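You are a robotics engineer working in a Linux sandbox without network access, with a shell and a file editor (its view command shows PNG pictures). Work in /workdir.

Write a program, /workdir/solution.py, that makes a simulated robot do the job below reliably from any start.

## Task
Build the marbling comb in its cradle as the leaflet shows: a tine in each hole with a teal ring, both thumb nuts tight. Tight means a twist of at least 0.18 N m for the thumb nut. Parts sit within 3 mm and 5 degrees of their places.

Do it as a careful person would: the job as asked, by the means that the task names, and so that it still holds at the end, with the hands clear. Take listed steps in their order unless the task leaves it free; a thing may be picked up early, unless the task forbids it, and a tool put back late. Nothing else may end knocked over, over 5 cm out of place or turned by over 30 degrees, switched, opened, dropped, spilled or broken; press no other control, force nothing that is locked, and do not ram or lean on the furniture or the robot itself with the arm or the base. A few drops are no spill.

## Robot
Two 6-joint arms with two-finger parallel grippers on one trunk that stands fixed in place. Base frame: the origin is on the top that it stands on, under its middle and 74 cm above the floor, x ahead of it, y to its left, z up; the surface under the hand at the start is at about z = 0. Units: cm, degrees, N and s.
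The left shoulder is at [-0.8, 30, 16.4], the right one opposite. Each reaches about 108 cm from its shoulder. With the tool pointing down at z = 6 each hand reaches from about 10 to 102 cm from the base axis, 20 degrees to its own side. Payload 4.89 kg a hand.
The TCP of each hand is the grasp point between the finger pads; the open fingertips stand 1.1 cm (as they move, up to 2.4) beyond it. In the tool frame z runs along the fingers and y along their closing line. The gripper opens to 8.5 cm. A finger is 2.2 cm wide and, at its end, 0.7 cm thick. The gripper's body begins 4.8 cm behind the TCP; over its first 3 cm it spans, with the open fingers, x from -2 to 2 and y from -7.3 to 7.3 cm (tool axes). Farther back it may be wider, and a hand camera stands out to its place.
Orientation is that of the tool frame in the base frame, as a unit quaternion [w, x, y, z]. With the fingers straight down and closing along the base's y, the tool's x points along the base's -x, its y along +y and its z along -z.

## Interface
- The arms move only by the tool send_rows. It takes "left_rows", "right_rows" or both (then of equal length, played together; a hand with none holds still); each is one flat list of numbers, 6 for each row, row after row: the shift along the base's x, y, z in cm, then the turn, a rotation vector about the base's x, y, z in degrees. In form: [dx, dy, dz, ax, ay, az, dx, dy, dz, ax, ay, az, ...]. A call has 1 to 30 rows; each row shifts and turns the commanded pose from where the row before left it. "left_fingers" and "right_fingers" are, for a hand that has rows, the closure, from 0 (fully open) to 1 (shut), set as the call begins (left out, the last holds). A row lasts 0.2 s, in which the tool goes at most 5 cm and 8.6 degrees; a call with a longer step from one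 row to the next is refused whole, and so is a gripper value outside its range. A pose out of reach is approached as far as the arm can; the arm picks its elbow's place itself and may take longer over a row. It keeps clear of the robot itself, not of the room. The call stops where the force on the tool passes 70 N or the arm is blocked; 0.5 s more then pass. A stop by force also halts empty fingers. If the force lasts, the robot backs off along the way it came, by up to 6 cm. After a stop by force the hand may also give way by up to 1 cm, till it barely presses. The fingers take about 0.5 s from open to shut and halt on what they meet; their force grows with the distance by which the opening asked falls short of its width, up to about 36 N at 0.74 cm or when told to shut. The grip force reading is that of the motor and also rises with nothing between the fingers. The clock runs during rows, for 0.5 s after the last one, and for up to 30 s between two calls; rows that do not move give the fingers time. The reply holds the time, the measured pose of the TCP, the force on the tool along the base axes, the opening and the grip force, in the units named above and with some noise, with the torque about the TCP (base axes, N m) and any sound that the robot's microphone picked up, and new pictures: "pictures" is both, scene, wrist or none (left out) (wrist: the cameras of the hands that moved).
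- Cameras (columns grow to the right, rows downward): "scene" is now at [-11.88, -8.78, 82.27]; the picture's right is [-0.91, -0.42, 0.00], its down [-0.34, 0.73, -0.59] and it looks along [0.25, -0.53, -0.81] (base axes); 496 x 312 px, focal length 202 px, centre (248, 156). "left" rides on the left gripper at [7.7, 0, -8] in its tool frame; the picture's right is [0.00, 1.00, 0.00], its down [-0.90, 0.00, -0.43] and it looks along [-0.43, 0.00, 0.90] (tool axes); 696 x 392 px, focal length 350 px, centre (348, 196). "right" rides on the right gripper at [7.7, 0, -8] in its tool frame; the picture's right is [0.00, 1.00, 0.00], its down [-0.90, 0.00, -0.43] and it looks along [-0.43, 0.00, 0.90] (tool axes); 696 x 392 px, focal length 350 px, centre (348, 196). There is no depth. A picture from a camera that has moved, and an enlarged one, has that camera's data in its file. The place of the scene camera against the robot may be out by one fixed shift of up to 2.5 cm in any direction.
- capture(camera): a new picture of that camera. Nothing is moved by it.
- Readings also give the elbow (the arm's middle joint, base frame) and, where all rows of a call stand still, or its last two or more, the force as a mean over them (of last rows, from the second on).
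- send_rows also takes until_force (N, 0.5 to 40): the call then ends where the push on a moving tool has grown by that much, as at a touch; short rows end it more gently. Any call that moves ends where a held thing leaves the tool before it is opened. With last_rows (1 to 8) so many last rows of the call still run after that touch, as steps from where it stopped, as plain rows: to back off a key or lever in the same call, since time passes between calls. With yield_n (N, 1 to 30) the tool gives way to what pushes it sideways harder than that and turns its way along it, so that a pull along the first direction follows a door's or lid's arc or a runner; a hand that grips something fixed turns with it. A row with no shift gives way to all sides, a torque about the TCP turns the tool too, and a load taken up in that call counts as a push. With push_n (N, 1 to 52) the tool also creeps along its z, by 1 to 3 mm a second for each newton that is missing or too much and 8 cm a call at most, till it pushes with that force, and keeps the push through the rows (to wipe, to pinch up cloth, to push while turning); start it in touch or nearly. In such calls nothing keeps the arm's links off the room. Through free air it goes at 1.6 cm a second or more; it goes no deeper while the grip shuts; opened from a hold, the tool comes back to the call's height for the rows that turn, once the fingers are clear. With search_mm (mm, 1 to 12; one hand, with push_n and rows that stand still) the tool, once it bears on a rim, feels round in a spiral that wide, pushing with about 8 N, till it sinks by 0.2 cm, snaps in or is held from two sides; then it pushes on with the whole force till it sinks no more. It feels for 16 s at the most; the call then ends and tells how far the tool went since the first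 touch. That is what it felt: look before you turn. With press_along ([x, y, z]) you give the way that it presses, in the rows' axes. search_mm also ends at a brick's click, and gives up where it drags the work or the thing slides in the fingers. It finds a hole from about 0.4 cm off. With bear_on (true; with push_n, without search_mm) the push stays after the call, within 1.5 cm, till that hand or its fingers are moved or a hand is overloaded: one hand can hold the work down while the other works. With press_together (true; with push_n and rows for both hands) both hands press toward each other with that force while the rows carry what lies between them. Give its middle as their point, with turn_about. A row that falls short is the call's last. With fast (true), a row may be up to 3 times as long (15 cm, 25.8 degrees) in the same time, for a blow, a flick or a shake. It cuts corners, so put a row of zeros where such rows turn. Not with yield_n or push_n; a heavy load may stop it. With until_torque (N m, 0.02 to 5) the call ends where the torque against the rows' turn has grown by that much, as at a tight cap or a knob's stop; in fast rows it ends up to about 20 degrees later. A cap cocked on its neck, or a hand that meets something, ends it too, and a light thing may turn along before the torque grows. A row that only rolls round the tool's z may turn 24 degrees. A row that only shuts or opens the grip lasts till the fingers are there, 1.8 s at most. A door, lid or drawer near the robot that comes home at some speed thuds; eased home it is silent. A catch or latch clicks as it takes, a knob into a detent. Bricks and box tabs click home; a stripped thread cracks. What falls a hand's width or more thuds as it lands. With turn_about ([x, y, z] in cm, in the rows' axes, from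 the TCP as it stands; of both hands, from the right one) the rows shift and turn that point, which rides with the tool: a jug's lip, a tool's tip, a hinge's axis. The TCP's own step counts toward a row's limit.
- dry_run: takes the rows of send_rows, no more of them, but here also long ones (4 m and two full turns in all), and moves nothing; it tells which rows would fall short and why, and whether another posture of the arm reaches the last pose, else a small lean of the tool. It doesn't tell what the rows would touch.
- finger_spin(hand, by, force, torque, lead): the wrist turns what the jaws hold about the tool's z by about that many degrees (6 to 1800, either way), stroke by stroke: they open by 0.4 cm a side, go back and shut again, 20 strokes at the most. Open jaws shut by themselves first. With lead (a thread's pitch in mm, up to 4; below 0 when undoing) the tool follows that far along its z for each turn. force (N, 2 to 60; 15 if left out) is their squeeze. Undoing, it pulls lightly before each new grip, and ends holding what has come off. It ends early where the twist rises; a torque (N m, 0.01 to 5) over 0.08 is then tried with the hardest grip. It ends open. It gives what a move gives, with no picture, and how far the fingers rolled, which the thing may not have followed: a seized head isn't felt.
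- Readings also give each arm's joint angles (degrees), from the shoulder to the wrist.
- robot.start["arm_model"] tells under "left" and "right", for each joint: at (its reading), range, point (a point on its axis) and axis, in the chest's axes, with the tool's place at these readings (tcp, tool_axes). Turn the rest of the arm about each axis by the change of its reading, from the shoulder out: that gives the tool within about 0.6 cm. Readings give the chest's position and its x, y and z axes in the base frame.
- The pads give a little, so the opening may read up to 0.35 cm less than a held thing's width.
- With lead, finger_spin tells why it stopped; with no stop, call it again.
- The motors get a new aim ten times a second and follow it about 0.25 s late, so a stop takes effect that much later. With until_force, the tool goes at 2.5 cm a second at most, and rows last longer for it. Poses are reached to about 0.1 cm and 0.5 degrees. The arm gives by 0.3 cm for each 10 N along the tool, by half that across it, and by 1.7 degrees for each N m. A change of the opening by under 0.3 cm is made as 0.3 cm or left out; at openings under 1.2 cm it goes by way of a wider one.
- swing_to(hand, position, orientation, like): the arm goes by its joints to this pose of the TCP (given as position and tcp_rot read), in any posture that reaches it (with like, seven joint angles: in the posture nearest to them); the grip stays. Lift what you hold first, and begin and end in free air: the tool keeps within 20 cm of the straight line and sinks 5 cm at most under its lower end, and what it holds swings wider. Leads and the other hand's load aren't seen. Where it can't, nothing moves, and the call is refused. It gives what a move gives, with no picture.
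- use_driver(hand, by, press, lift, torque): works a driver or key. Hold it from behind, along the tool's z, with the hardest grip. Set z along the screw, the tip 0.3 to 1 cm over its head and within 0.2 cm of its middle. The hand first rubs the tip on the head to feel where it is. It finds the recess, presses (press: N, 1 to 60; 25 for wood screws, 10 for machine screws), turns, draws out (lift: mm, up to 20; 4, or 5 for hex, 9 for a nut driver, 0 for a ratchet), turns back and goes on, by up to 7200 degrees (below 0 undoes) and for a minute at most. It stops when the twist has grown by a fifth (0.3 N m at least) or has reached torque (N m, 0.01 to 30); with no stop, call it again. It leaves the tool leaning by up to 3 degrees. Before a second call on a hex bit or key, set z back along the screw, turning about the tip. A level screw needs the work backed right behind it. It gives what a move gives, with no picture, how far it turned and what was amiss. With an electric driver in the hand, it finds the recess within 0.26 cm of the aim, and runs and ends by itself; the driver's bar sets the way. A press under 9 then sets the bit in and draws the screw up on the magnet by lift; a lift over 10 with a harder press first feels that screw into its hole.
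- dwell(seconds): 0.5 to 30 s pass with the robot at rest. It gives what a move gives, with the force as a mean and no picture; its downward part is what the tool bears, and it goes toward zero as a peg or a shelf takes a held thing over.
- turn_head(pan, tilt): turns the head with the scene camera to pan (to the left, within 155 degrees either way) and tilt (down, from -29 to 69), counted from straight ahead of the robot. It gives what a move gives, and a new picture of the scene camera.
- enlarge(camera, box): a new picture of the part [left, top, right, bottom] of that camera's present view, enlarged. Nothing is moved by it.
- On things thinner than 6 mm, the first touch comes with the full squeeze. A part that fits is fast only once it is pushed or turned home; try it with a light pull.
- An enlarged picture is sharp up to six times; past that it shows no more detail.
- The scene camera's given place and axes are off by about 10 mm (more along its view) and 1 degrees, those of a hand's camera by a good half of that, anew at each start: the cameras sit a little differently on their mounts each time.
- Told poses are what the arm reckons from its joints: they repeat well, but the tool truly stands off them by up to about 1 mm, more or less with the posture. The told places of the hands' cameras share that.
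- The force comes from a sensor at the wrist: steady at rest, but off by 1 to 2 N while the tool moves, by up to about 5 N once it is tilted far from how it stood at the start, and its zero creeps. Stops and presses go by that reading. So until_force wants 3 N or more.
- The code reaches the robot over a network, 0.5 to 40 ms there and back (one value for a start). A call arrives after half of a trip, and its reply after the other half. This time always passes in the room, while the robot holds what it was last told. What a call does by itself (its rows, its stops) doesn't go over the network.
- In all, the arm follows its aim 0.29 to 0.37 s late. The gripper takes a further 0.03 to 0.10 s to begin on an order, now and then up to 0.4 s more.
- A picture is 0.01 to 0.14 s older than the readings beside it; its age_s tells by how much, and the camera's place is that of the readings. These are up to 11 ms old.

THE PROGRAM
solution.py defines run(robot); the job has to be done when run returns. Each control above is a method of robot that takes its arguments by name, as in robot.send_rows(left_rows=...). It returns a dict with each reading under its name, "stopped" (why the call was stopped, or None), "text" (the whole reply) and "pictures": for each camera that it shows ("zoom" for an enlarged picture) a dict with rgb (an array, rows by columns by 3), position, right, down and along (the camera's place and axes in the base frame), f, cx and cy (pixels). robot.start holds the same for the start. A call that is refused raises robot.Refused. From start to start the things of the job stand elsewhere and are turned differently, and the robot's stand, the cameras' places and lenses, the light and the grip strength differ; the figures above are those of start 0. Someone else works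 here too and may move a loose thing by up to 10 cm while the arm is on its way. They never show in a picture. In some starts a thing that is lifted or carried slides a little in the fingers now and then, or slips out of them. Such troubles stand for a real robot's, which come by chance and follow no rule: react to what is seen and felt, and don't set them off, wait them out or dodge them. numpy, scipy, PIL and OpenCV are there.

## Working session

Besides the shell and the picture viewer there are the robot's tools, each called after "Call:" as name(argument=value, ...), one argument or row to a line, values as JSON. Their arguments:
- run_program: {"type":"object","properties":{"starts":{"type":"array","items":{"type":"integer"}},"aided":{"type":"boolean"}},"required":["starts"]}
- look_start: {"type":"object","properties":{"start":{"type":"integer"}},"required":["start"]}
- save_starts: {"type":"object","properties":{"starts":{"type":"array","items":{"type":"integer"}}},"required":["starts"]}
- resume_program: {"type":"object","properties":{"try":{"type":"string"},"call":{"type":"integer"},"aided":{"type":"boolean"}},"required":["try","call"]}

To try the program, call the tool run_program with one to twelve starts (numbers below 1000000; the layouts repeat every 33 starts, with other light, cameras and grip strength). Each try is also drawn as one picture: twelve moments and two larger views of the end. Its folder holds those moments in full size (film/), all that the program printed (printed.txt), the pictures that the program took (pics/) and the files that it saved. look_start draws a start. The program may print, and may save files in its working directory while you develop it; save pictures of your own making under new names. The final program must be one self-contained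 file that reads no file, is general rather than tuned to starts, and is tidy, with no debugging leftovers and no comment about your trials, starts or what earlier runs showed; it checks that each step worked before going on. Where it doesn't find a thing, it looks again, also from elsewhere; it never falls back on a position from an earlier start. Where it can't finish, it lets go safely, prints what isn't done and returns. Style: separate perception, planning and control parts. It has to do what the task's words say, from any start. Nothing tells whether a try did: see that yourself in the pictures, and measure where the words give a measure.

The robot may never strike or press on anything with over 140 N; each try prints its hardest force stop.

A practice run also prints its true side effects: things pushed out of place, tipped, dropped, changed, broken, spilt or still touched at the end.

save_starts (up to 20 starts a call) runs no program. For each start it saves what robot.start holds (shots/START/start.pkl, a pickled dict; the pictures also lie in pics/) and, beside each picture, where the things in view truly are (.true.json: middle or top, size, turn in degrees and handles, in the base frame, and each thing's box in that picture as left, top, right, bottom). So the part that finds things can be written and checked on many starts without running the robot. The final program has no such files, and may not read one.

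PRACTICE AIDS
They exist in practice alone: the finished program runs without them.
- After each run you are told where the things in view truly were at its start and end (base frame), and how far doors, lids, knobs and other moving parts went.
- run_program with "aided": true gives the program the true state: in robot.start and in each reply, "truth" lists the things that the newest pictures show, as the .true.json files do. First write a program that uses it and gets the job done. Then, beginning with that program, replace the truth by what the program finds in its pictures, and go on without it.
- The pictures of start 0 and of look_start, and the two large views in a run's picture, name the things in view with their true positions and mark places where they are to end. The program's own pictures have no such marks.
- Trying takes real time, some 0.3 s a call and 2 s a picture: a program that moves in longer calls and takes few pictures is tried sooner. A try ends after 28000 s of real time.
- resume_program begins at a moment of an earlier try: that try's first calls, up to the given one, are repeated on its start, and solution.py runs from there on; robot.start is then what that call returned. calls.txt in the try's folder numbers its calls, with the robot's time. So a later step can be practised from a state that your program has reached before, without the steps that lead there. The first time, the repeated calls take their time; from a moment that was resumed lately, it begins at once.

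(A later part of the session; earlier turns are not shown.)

Call:
run_program(
  starts=[330,331,332,333,334,335,336,337,338,339,340,341],
)

```text
start 330: the program ran to its end; ended at 1691 s after 1134 calls; force stops 0; side effects: none; picture: runs/043_start330/film.png
truly, at the start (base frame, cm): comb spine middle [26.2, -26.3, 2.4], turned 168.0 degrees; comb tine middle [33.4, -75.9, 3.3], turned -83.0 degrees; comb tine middle [33.9, -79.9, 3.3], turned -83.0 degrees; comb tine middle [34.6, -83.9, 3.3], turned -83.0 degrees; comb handle bar middle [21.6, -65.6, 1.8], turned -2.0 degrees; thumb nut middle [35.7, -46.0, 0.7], turned -63.0 degrees; thumb nut middle [14.5, -72.8, 0.7], turned -162.0 degrees; tine holder middle [34.0, -79.9, 1.4], turned -81.0 degrees; walnut bow tie middle [34.0, 4.5, 0.7], turned 8.0 degrees; walnut bow tie middle [28.5, 4.5, 0.7], turned 3.0 degrees; tine holder middle [20.1, -9.6, 1.4], turned -127.0 degrees; short frame bar middle [23.0, 14.1, 0.9], turned -3.0 degrees
truly, at the end (base frame, cm): comb spine middle [20.5, -46.1, 7.2], turned -90.0 degrees; comb handle bar middle [20.4, -46.1, 9.0], turned -90.0 degrees; thumb nut middle [20.4, -56.5, 9.1], turned -47.0 degrees; thumb nut middle [20.5, -35.7, 9.2], turned 153.0 degrees; frame leaflet middle [51.9, 40.0, 13.3], turned -90.0 degrees
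Trying again, as the handle bar is not where it was.
A step failed, as the part slipped from the right hand.
A step failed, as the part slipped from the right hand.
A step failed, as the part slipped from the right hand.
Not done: tighten the nuts.

start 331: the program ran to its end; ended at 476 s after 355 calls; force stops 0; side effects: none; picture: runs/043_start331/film.png
truly, at the start (base frame, cm): comb spine middle [22.8, -18.0, 2.4], turned 179.0 degrees; comb handle bar middle [35.2, -65.5, 1.8], turned 92.0 degrees; thumb nut middle [15.6, -8.2, 0.7], turned -101.0 degrees; thumb nut middle [31.7, -36.4, 0.7], turned -18.0 degrees; comb leaflet middle [53.4, -39.0, 13.3], turned -94.0 degrees; tine holder middle [30.2, -7.5, 1.4], turned -59.0 degrees; tine holder middle [25.3, -68.3, 1.4], turned -52.0 degrees
truly, at the end (base frame, cm): comb spine middle [20.5, -41.0, 7.2], turned -90.0 degrees; comb tine middle [21.4, -42.6, 4.3], turned 152.0 degrees; comb tine middle [21.4, -36.5, 4.3], turned -74.0 degrees; comb tine middle [19.6, -39.5, 4.3], turned -31.0 degrees; comb tine middle [21.4, -48.5, 4.3], turned 0.0 degrees; comb handle bar middle [36.0, -52.0, 1.8], turned 90.0 degrees; thumb nut middle [15.6, -8.2, 0.7], turned -101.0 degrees; frame leaflet middle [51.9, 45.0, 13.3], turned -90.0 degrees; short frame bar middle [23.0, 27.1, 0.9], turned 3.0 degrees; short frame bar middle [23.0, 19.1, 0.9], turned -3.0 degrees
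Trying again, as the part slipped from the right hand.
A step failed, as no hand can carry the tine.
A step failed, as no hand can carry the tine.
A step failed, as no hand can carry the tine.
Not done: set the tines, lay the handle bar, start the nuts, tighten the nuts.

start 332: the program ran to its end; ended at 1716 s after 1085 calls; force stops 0; side effects: none; picture: runs/043_start332/film.png
truly, at the start (base frame, cm): comb spine middle [27.7, -20.9, 2.4], turned -19.0 degrees; comb tine middle [30.4, -71.4, 3.3], turned -76.0 degrees; comb tine middle [31.5, -75.3, 3.3], turned -76.0 degrees; comb tine middle [32.7, -79.1, 3.3], turned -76.0 degrees; comb handle bar middle [17.2, -59.6, 1.8], turned -24.0 degrees; thumb nut middle [49.1, -12.3, 0.7], turned 134.0 degrees; thumb nut middle [35.8, -54.7, 0.7], turned -70.0 degrees; tine holder middle [27.0, -4.2, 1.4], turned -128.0 degrees; tine holder middle [31.6, -75.3, 1.4], turned -74.0 degrees; walnut bow tie middle [28.5, 9.5, 0.7], turned 3.0 degrees; comb leaflet middle [54.9, -41.1, 13.3], turned -96.0 degrees; walnut bow tie middle [23.0, 9.5, 0.7], turned -6.0 degrees; walnut bow tie middle [17.5, 9.5, 0.7], turned 4.0 degrees
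truly, at the end (base frame, cm): comb spine middle [20.5, -41.0, 7.2], turned -90.0 degrees; comb handle bar middle [20.5, -41.0, 9.0], turned -90.0 degrees; thumb nut middle [20.5, -30.6, 9.1], turned 31.0 degrees; thumb nut middle [20.5, -51.4, 9.1], turned -86.0 degrees; frame leaflet middle [51.9, 45.0, 13.3], turned -90.0 degrees; short frame bar middle [23.0, 27.1, 0.9], turned 3.0 degrees; short frame bar middle [23.0, 19.1, 0.9], turned -3.0 degrees
The comb is built and both nuts are tight.

start 333: the program ran to its end; ended at 1640 s after 1032 calls; force stops 0; side effects: none; picture: runs/043_start333/film.png
truly, at the start (base frame, cm): comb spine middle [33.5, -31.0, 2.4], turned 91.0 degrees; comb tine middle [25.3, -74.4, 3.3], turned -124.0 degrees; comb tine middle [23.1, -77.8, 3.3], turned -124.0 degrees; comb tine middle [21.0, -81.2, 3.3], turned -124.0 degrees; comb handle bar middle [15.0, -60.6, 1.8], turned -37.0 degrees; thumb nut middle [35.8, -2.3, 0.7], turned 101.0 degrees; thumb nut middle [41.5, -79.7, 0.7], turned -145.0 degrees; tine holder middle [23.1, -77.8, 1.4], turned -122.0 degrees; tine holder middle [22.5, -14.9, 1.4], turned -82.0 degrees; walnut bow tie middle [34.0, 9.5, 0.7], turned 8.0 degrees; walnut bow tie middle [28.5, 9.5, 0.7], turned 3.0 degrees; comb leaflet middle [53.6, -53.4, 13.3], turned -90.0 degrees
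truly, at the end (base frame, cm): comb spine middle [20.5, -41.0, 7.2], turned 90.0 degrees; comb tine middle [19.6, -33.4, 4.3], turned -83.0 degrees; comb tine middle [19.6, -39.4, 4.3], turned -136.0 degrees; comb tine middle [19.6, -45.5, 4.3], turned 19.0 degrees; comb handle bar middle [20.6, -40.9, 9.0], turned 90.0 degrees; thumb nut middle [20.5, -51.4, 9.1], turned -178.0 degrees; thumb nut middle [20.5, -30.6, 9.1], turned -12.0 degrees; frame leaflet middle [51.9, 45.0, 13.3], turned -90.0 degrees; short frame bar middle [23.0, 27.1, 0.9], turned 3.0 degrees; short frame bar middle [23.0, 19.1, 0.9], turned -3.0 degrees
Trying again, as the part slipped from the right hand.
Trying again, as the part slipped from the right hand.
The comb is built and both nuts are tight.

start 334: the program ran to its end; ended at 1519 s after 990 calls; force stops 0; side effects: none; picture: runs/043_start334/film.png
truly, at the start (base frame, cm): comb spine middle [27.0, -16.1, 2.4], turned 14.0 degrees; comb handle bar middle [53.1, -68.4, 1.8], turned -123.0 degrees; thumb nut middle [31.5, -1.7, 0.7], turned -112.0 degrees; thumb nut middle [31.0, -53.9, 0.7], turned 147.0 degrees; comb leaflet middle [53.2, -27.2, 13.3], turned -96.0 degrees; tine holder middle [21.4, -2.3, 1.4], turned -86.0 degrees; walnut bow tie middle [34.0, 14.5, 0.7], turned 8.0 degrees; walnut bow tie middle [28.5, 14.5, 0.7], turned 3.0 degrees; tine holder middle [22.2, -66.5, 1.4], turned -65.0 degrees
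truly, at the end (base frame, cm): comb spine middle [20.5, -36.0, 7.2], turned 90.0 degrees; comb handle bar middle [20.5, -35.9, 9.0], turned 90.0 degrees; thumb nut middle [20.5, -25.6, 9.1], turned -174.0 degrees; thumb nut middle [20.4, -46.4, 9.1], turned 15.0 degrees; frame leaflet middle [51.9, 50.0, 13.3], turned -90.0 degrees; short frame bar middle [23.0, 32.1, 0.9], turned 3.0 degrees; short frame bar middle [23.0, 24.1, 0.9], turned -3.0 degrees
Trying again, as the tine does not go into its place.
The comb is built and both nuts are tight.

start 335: the program ran to its end; ended at 1594 s after 1029 calls; force stops 0; side effects: none; picture: runs/043_start335/film.png
truly, at the start (base frame, cm): comb spine middle [26.4, -23.3, 2.4], turned -10.0 degrees; comb tine middle [34.9, -69.3, 3.3], turned -111.0 degrees; comb tine middle [33.5, -73.1, 3.3], turned -111.0 degrees; comb handle bar middle [35.3, -41.3, 1.8], turned -87.0 degrees; thumb nut middle [33.3, -6.4, 0.7], turned -69.0 degrees; thumb nut middle [29.3, -57.0, 0.7], turned 161.0 degrees; comb leaflet middle [53.9, -43.8, 13.3], turned -88.0 degrees; tine holder middle [33.5, -73.1, 1.4], turned -109.0 degrees; tine holder middle [23.9, -9.7, 1.4], turned -101.0 degrees
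truly, at the end (base frame, cm): comb spine middle [20.5, -41.0, 7.2], turned 90.0 degrees; comb handle bar middle [20.6, -41.0, 9.0], turned -90.0 degrees; thumb nut middle [20.5, -51.4, 9.0], turned 148.0 degrees; thumb nut middle [20.5, -30.6, 9.1], turned -108.0 degrees; frame leaflet middle [51.9, 45.0, 13.3], turned -90.0 degrees; short frame bar middle [23.0, 19.1, 0.9], turned -3.0 degrees
Trying again, as the tine holder is not where it was.
The comb is built and both nuts are tight.

start 336: the program ran to its end; ended at 1362 s after 873 calls; force stops 0; side effects: none; picture: runs/043_start336/film.png
truly, at the start (base frame, cm): comb spine middle [14.9, -19.6, 2.4], turned -173.0 degrees; comb tine middle [25.5, -2.2, 3.3], turned -121.0 degrees; comb tine middle [12.5, -67.6, 3.3], turned -63.0 degrees; comb tine middle [14.3, -71.1, 3.3], turned -63.0 degrees; comb tine middle [16.3, -74.6, 3.3], turned -63.0 degrees; comb handle bar middle [37.7, -46.3, 1.8], turned 97.0 degrees; thumb nut middle [39.6, -28.3, 0.7], turned 120.0 degrees; thumb nut middle [27.5, -76.3, 0.7], turned -172.0 degrees; tine holder middle [14.4, -71.1, 1.4], turned -61.0 degrees; tine holder middle [23.3, -5.5, 1.4], turned -123.0 degrees; walnut bow tie middle [34.0, 9.5, 0.7], turned 8.0 degrees; walnut bow tie middle [28.5, 9.5, 0.7], turned 3.0 degrees; walnut bow tie middle [17.5, 9.5, 0.7], turned 4.0 degrees; short frame bar middle [23.0, 19.1, 0.9], turned -3.0 degrees; comb leaflet middle [54.5, -36.8, 13.3], turned -93.0 degrees
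truly, at the end (base frame, cm): comb spine middle [20.5, -41.0, 7.2], turned -90.0 degrees; comb tine middle [19.6, -33.5, 4.3], turned -19.0 degrees; comb handle bar middle [20.6, -41.0, 9.0], turned 90.0 degrees; thumb nut middle [20.5, -51.4, 9.1], turned 37.0 degrees; thumb nut middle [20.5, -30.6, 9.1], turned 121.0 degrees; frame leaflet middle [51.9, 45.0, 13.3], turned -90.0 degrees; walnut bow tie middle [34.0, 9.5, 0.7], turned 8.0 degrees; walnut bow tie middle [28.5, 9.5, 0.7], turned 3.0 degrees
The comb is built and both nuts are tight.

start 337: the program ran to its end; ended at 1402 s after 907 calls; force stops 0; side effects: none; picture: runs/043_start337/film.png
truly, at the start (base frame, cm): comb spine middle [33.2, -44.5, 2.4], turned 111.0 degrees; comb tine middle [33.0, -4.8, 3.3], turned -80.0 degrees; comb tine middle [33.5, -8.7, 3.3], turned -80.0 degrees; comb tine middle [34.0, -12.7, 3.3], turned -80.0 degrees; comb tine middle [30.7, -63.1, 3.3], turned -105.0 degrees; comb tine middle [29.8, -67.0, 3.3], turned -105.0 degrees; comb tine middle [28.9, -70.9, 3.3], turned -105.0 degrees; comb handle bar middle [12.7, -70.7, 1.8], turned 128.0 degrees; thumb nut middle [37.6, -23.2, 0.7], turned 93.0 degrees; thumb nut middle [41.2, -68.5, 0.7], turned -62.0 degrees; tine holder middle [33.5, -8.7, 1.4], turned -82.0 degrees; comb leaflet middle [54.1, -27.6, 13.3], turned -89.0 degrees; walnut bow tie middle [34.0, 14.5, 0.7], turned 8.0 degrees; walnut bow tie middle [28.5, 14.5, 0.7], turned 3.0 degrees; walnut bow tie middle [23.0, 14.5, 0.7], turned -6.0 degrees; tine holder middle [29.8, -67.0, 1.4], turned -103.0 degrees
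truly, at the end (base frame, cm): comb spine middle [20.5, -36.0, 7.2], turned 90.0 degrees; comb handle bar middle [20.4, -35.9, 9.0], turned -90.0 degrees; thumb nut middle [20.4, -46.4, 9.1], turned 10.0 degrees; thumb nut middle [20.5, -25.6, 9.1], turned -123.0 degrees; frame leaflet middle [51.9, 50.0, 13.3], turned -90.0 degrees; walnut bow tie middle [34.0, 14.5, 0.7], turned 8.0 degrees; walnut bow tie middle [28.5, 14.5, 0.7], turned 3.0 degrees; walnut bow tie middle [23.0, 14.5, 0.7], turned -6.0 degrees
Trying again, as the part slipped from the left hand.
Trying again, as the part slipped from the right hand.
Trying again, as the part slipped from the right hand.
The comb is built and both nuts are tight.

start 338: the program ran to its end; ended at 1483 s after 921 calls; force stops 0; side effects: none; picture: runs/043_start338/film.png
truly, at the start (base frame, cm): comb spine middle [24.7, -19.4, 2.4], turned 4.0 degrees; comb tine middle [30.6, -70.8, 3.3], turned -120.0 degrees; comb tine middle [28.6, -74.3, 3.3], turned -120.0 degrees; comb tine middle [26.8, -77.8, 3.3], turned -120.0 degrees; comb handle bar middle [28.8, -62.0, 1.8], turned 2.0 degrees; thumb nut middle [40.3, -69.8, 0.7], turned -9.0 degrees; comb leaflet middle [52.5, -34.4, 13.3], turned -91.0 degrees; tine holder middle [28.7, -74.3, 1.4], turned -118.0 degrees; tine holder middle [30.1, -6.0, 1.4], turned -77.0 degrees
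truly, at the end (base frame, cm): comb spine middle [20.5, -41.0, 7.2], turned -90.0 degrees; comb handle bar middle [20.6, -40.9, 9.0], turned 90.0 degrees; thumb nut middle [20.5, -51.4, 9.1], turned 43.0 degrees; thumb nut middle [20.5, -30.6, 9.1], turned -10.0 degrees; frame leaflet middle [51.9, 45.0, 13.3], turned -90.0 degrees; short frame bar middle [23.0, 27.1, 0.9], turned 3.0 degrees; short frame bar middle [23.0, 19.1, 0.9], turned -3.0 degrees
The comb is built and both nuts are tight.

start 339: the program ran to its end; ended at 725 s after 536 calls; force stops 0; side effects: none; picture: runs/043_start339/film.png
truly, at the start (base frame, cm): comb spine middle [14.1, -22.6, 2.4], turned 30.0 degrees; comb tine middle [26.9, -2.3, 3.3], turned -113.0 degrees; comb tine middle [25.2, -5.9, 3.3], turned -113.0 degrees; comb tine middle [23.5, -9.5, 3.3], turned -113.0 degrees; comb handle bar middle [27.0, -59.1, 1.8], turned -148.0 degrees; thumb nut middle [30.4, -36.4, 0.7], turned -126.0 degrees; thumb nut middle [22.0, -74.8, 0.7], turned 68.0 degrees; tine holder middle [25.2, -5.8, 1.4], turned -115.0 degrees; walnut bow tie middle [34.0, 9.5, 0.7], turned 8.0 degrees; walnut bow tie middle [28.5, 9.5, 0.7], turned 3.0 degrees; tine holder middle [13.6, -77.0, 1.4], turned -70.0 degrees
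truly, at the end (base frame, cm): comb spine middle [20.4, -41.0, 7.2], turned 90.0 degrees; comb tine middle [19.5, -39.5, 4.3], turned -56.0 degrees; comb tine middle [19.5, -33.5, 4.3], turned -33.0 degrees; comb tine middle [21.3, -36.5, 4.3], turned 123.0 degrees; comb tine middle [21.3, -42.4, 4.3], turned 13.0 degrees; comb tine middle [26.5, -51.7, 0.4], turned 25.0 degrees; comb tine middle [21.4, -48.5, 4.3], turned -44.0 degrees; comb handle bar middle [32.0, -19.9, 1.8], turned 90.0 degrees; thumb nut middle [30.4, -36.4, 0.7], turned -126.0 degrees; thumb nut middle [33.9, -42.0, 0.7], turned 23.0 degrees
Trying again, as the part slipped from the right hand.
Trying again, as the fingers missed the tine.
Trying again, as the fingers missed the tine.
Trying again, as the fingers missed the tine.
A step failed, as no hand can carry the tine.
A step failed, as no hand can carry the tine.
A step failed, as no hand can carry the tine.
Not done: set the tines, lay the handle bar, start the nuts, tighten the nuts.

start 340: the program ran to its end; ended at 1471 s after 951 calls; force stops 0; side effects: none; picture: runs/043_start340/film.png
truly, at the start (base frame, cm): comb spine middle [33.3, -29.3, 2.4], turned -60.0 degrees; comb handle bar middle [30.0, -55.1, 1.8], turned 72.0 degrees; thumb nut middle [27.1, 4.9, 0.7], turned 30.0 degrees; thumb nut middle [41.3, -75.8, 0.7], turned -120.0 degrees; tine holder middle [19.0, -6.7, 1.4], turned -115.0 degrees; tine holder middle [16.1, -74.1, 1.4], turned -93.0 degrees; comb leaflet middle [54.3, -40.4, 13.3], turned -86.0 degrees; short frame bar middle [23.0, 19.1, 0.9], turned -3.0 degrees
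truly, at the end (base frame, cm): comb spine middle [20.5, -41.0, 7.2], turned -90.0 degrees; comb handle bar middle [20.5, -41.0, 9.0], turned 90.0 degrees; thumb nut middle [20.4, -51.4, 9.1], turned 33.0 degrees; thumb nut middle [20.5, -30.6, 9.1], turned -21.0 degrees; frame leaflet middle [51.9, 45.0, 13.3], turned -90.0 degrees; short frame bar middle [23.0, 27.1, 0.9], turned 3.0 degrees; short frame bar middle [23.0, 19.1, 0.9], turned -3.0 degrees
The comb is built and both nuts are tight.

start 341: the program ran to its end; ended at 1423 s after 908 calls; force stops 0; side effects: none; picture: runs/043_start341/film.png
truly, at the start (base frame, cm): comb spine middle [37.0, -17.5, 2.4], turned -102.0 degrees; comb tine middle [26.4, -77.0, 3.3], turned -69.0 degrees; comb handle bar middle [32.2, -49.3, 1.8], turned 83.0 degrees; thumb nut middle [23.8, -18.5, 0.7], turned -112.0 degrees; thumb nut middle [14.3, -83.9, 0.7], turned -2.0 degrees; comb leaflet middle [55.5, -36.6, 13.3], turned -82.0 degrees; walnut bow tie middle [34.0, 9.5, 0.7], turned 8.0 degrees; tine holder middle [24.8, -73.3, 1.4], turned -67.0 degrees; tine holder middle [15.1, -16.5, 1.4], turned -56.0 degrees
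truly, at the end (base frame, cm): comb spine middle [20.5, -41.0, 7.2], turned -90.0 degrees; comb handle bar middle [20.5, -41.0, 9.0], turned 90.0 degrees; thumb nut middle [20.4, -51.4, 9.1], turned -116.0 degrees; thumb nut middle [20.5, -30.6, 9.1], turned 93.0 degrees; frame leaflet middle [51.9, 45.0, 13.3], turned -90.0 degrees; walnut bow tie middle [34.0, 9.5, 0.7], turned 8.0 degrees
Trying again, as the tine holder is not where it was.
Trying again, as the part slipped from the left hand.
The comb is built and both nuts are tight.
```

```bash
cd /workdir/runs; ls 043_start330 | head; cat 043_start330/printed.txt; grep -n -i 'left the tool\|stopped' 043_start330/calls.txt | cut -c1-300 | tail -20; tail -60 043_start330/calls.txt | cut -c1-220; cat ../dev/pics.py
```

```text
calls.txt
film
film.png
pics
printed.txt
solution.py
Trying again, as the handle bar is not where it was.
A step failed, as the part slipped from the right hand.
A step failed, as the part slipped from the right hand.
A step failed, as the part slipped from the right hand.
Not done: tighten the nuts.
1075 1589.8 s send_rows
1076 1589.8 s dry_run
1077 1594.8 s send_rows
1078 1594.8 s capture
1079 1594.9 s enlarge
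1080 1599.2 s send_rows
1081 1600.8 s send_rows
1082 1601.9 s send_rows
1083 1604.9 s send_rows
1084 1605.9 s send_rows
1085 1608.1 s send_rows
1086 1609.1 s send_rows
1087 1612.1 s send_rows
1088 1613.1 s send_rows
1089 1615.9 s send_rows
1090 1618.3 s send_rows
1091 1618.5 s dry_run
1092 1623.5 s send_rows
1093 1623.6 s dry_run
1094 1630.2 s send_rows
1095 1632.2 s send_rows
1096 1632.2 s capture
1097 1632.3 s enlarge
1098 1636.6 s send_rows
1099 1638.2 s send_rows
1100 1639.5 s send_rows
1101 1640.7 s send_rows
1102 1641.8 s send_rows
1103 1643.0 s send_rows
1104 1644.2 s send_rows
1105 1645.5 s send_rows
1106 1646.7 s send_rows
1107 1647.9 s send_rows
1108 1649.1 s send_rows
1109 1650.3 s send_rows
1110 1651.5 s send_rows
1111 1652.7 s send_rows
1112 1653.5 s send_rows
1113 1654.5 s send_rows
1114 1655.9 s send_rows
1115 1657.3 s send_rows
1116 1658.7 s send_rows
1117 1660.1 s send_rows
1118 1661.6 s send_rows
1119 1663.0 s send_rows
1120 1664.0 s send_rows
1121 1666.2 s send_rows
1122 1667.2 s send_rows
1123 1668.6 s send_rows
1124 1670.0 s send_rows
1125 1671.4 s send_rows
1126 1672.8 s send_rows
1127 1674.2 s send_rows
1128 1676.0 s send_rows
1129 1677.9 s send_rows
1130 1679.5 s send_rows
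1131 1681.9 s send_rows
1132 1682.1 s dry_run
1133 1688.7 s send_rows
1134 1690.9 s send_rows
import sys,glob
from plib import *
run='/workdir/runs/'+sys.argv[1]; cols=int(sys.argv[2]); sc=float(sys.argv[3]); ims=[]
files=sorted(glob.glob(run+'/pics/*.png'),key=lambda f:int(f.split('/')[-1].split('_')[0]))
for a in sys.argv[4:]:
    lo,hi=(map(int,a.split('-')) if '-' in a else (int(a),int(a)))
    for f in files:
        n=int(f.split('/')[-1].split('_')[0])
        if lo<=n<=hi:
            im=cv2.resize(cv2.imread(f),(int(696*sc),int(392*sc)),interpolation=cv2.INTER_AREA); cv2.putText(im,f.split('/')[-1],(3,14),0,.5,(0,0,255)); ims.append(im)
sheet(ims,cols)
```

View /workdir/runs/043_start330/film.png

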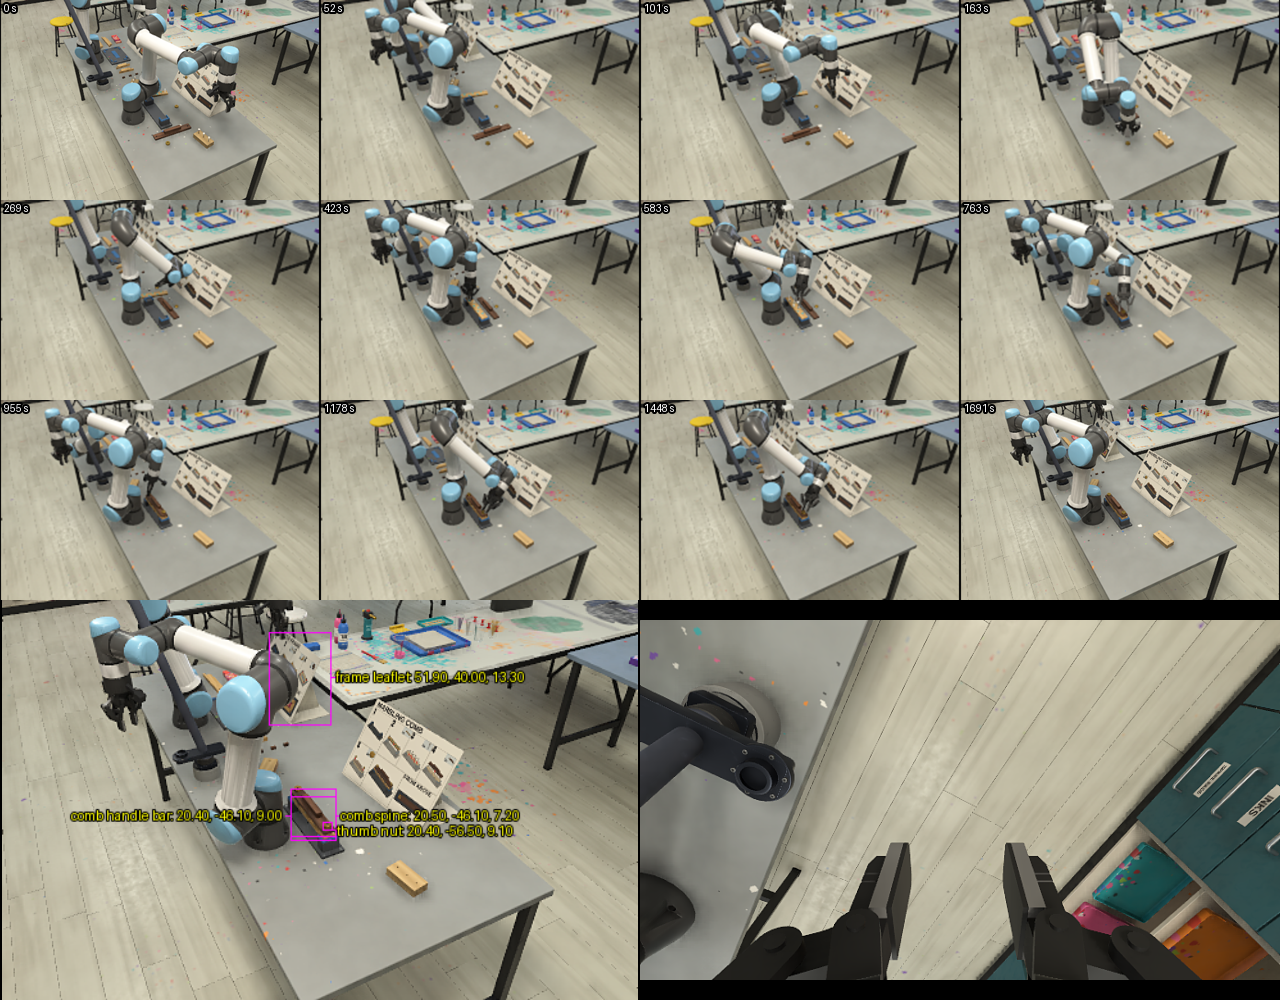

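```bash
cd /workdir/dev; ls ../runs/043_start331/pics/*.png | tail -22 | xargs -n1 basename | tr '\n' ' '; echo; ls ../runs/043_start339/pics/*.png | tail -50 | xargs -n1 basename | tr '\n' ' '; tail -50 ../runs/043_start331/calls.txt | awk '{print $1,$2,$4}' | tr '\n' ';'; n=$(ls ../runs/043_start331/pics/*.png | tail -12 | head -1 | xargs basename | cut -d_ -f1); python3 pics.py 043_start331 3 0.9 $((10#$n))-999
```

```text
314_left.png 316_left.png 324_left.png 325_zoom.png 328_left.png 329_zoom.png 333_left.png 334_zoom.png 344_left.png 345_zoom.png 351_left.png 355_left.png 358_left.png 365_left.png 366_zoom.png 369_left.png 370_zoom.png 374_left.png 375_zoom.png 385_left.png 386_zoom.png 393_left.png 
407_left.png 415_left.png 418_left.png 423_left.png 425_left.png 432_left.png 433_zoom.png 437_left.png 438_zoom.png 442_left.png 443_zoom.png 449_left.png 450_zoom.png 457_left.png 462_left.png 464_left.png 471_left.png 472_zoom.png 475_left.png 476_zoom.png 480_left.png 481_zoom.png 489_left.png 493_left.png 495_left.png 502_left.png 503_zoom.png 506_left.png 507_zoom.png 511_left.png 512_zoom.png 520_left.png 524_left.png 526_left.png 531_left.png 532_zoom.png 535_left.png 536_zoom.png 540_left.png 541_zoom.png 549_left.png 554_left.png 556_left.png 563_left.png 564_zoom.png 567_left.png 568_zoom.png 572_left.png 573_zoom.png 581_left.png 306 409.7 capture;307 409.7 enlarge;308 410.9 send_rows;309 411.7 send_rows;310 417.6 send_rows;311 418.6 send_rows;312 421.1 send_rows;313 421.1 capture;314 421.8 dry_run;315 421.9 dry_run;316 428.3 send_rows;317 428.3 capture;318 430.1 send_rows;319 430.1 capture;320 433.0 send_rows;321 433.9 send_rows;322 434.8 send_rows;323 435.6 send_rows;324 436.7 send_rows;325 439.2 send_rows;326 439.2 capture;327 439.2 enlarge;328 439.3 dry_run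;329 445.8 send_rows;330 445.8 capture;331 445.8 enlarge;332 447.0 send_rows;333 447.9 send_rows;334 448.8 send_rows;335 448.8 capture;336 448.8 enlarge;337 449.8 send_rows;338 450.7 send_rows;339 451.6 send_rows;340 454.4 send_rows;341 455.6 send_rows;342 456.5 send_rows;343 457.4 send_rows;344 458.2 send_rows;345 458.2 capture;346 458.3 enlarge;347 459.3 send_rows;348 460.2 send_rows;349 461.1 send_rows;350 466.9 send_rows;351 468.0 send_rows;352 470.4 send_rows;353 470.4 capture;354 471.3 dry_run;355 476.4 send_rows;
```

View /workdir/pics/m.png

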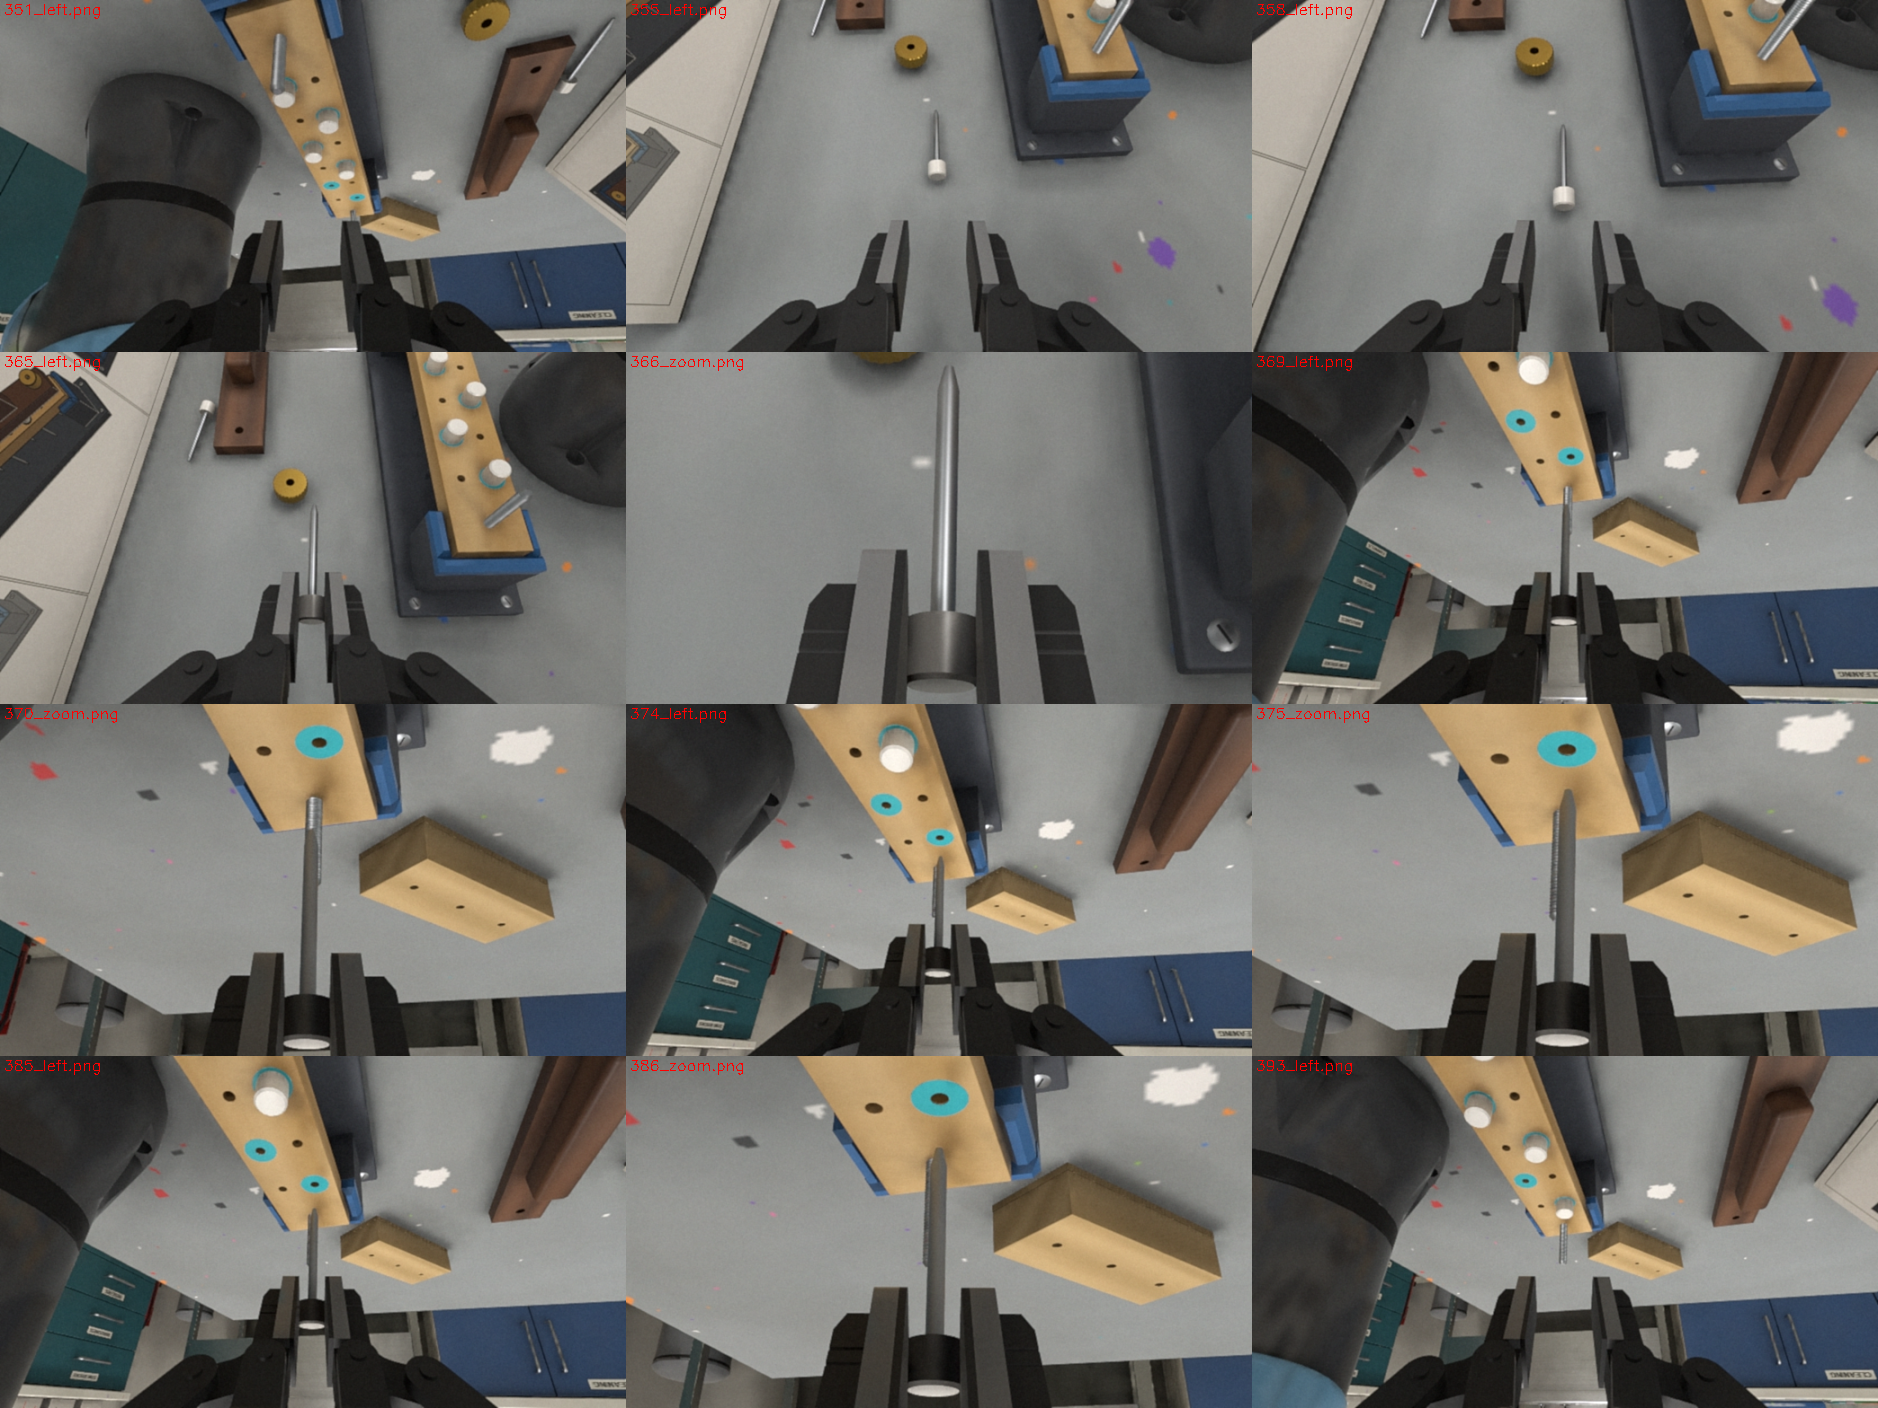

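```bash
cd /workdir/dev; ls ../runs/043_start339/pics/*.png | xargs -n1 basename | cut -d. -f1 | sed -n 40,120p | tr '\n' ' '; python3 pics.py 043_start339 4 0.68 175-330
```

```text
159_right 167_right 168_zoom 173_right 174_zoom 176_right 177_zoom 187_right 195_left 197_left 202_left 203_zoom 206_left 207_zoom 212_left 213_zoom 216_left 217_zoom 226_left 229_left 232_left 233_zoom 237_left 238_zoom 245_right 248_right 258_right 262_right 263_zoom 266_right 267_zoom 271_right 273_right 284_right 287_right 288_zoom 292_right 293_zoom 297_right 299_right 310_right 313_right 314_zoom 317_right 318_zoom 322_right 324_right 335_right 338_right 339_zoom 342_right 343_zoom 349_right 351_right 358_right 359_zoom 364_right 365_zoom 369_right 370_zoom 379_right 387_left 389_left 396_left 399_left 403_left 407_left 415_left 418_left 423_left 425_left 432_left 433_zoom 437_left 438_zoom 442_left 443_zoom 449_left 450_zoom 457_left 462_left 
```

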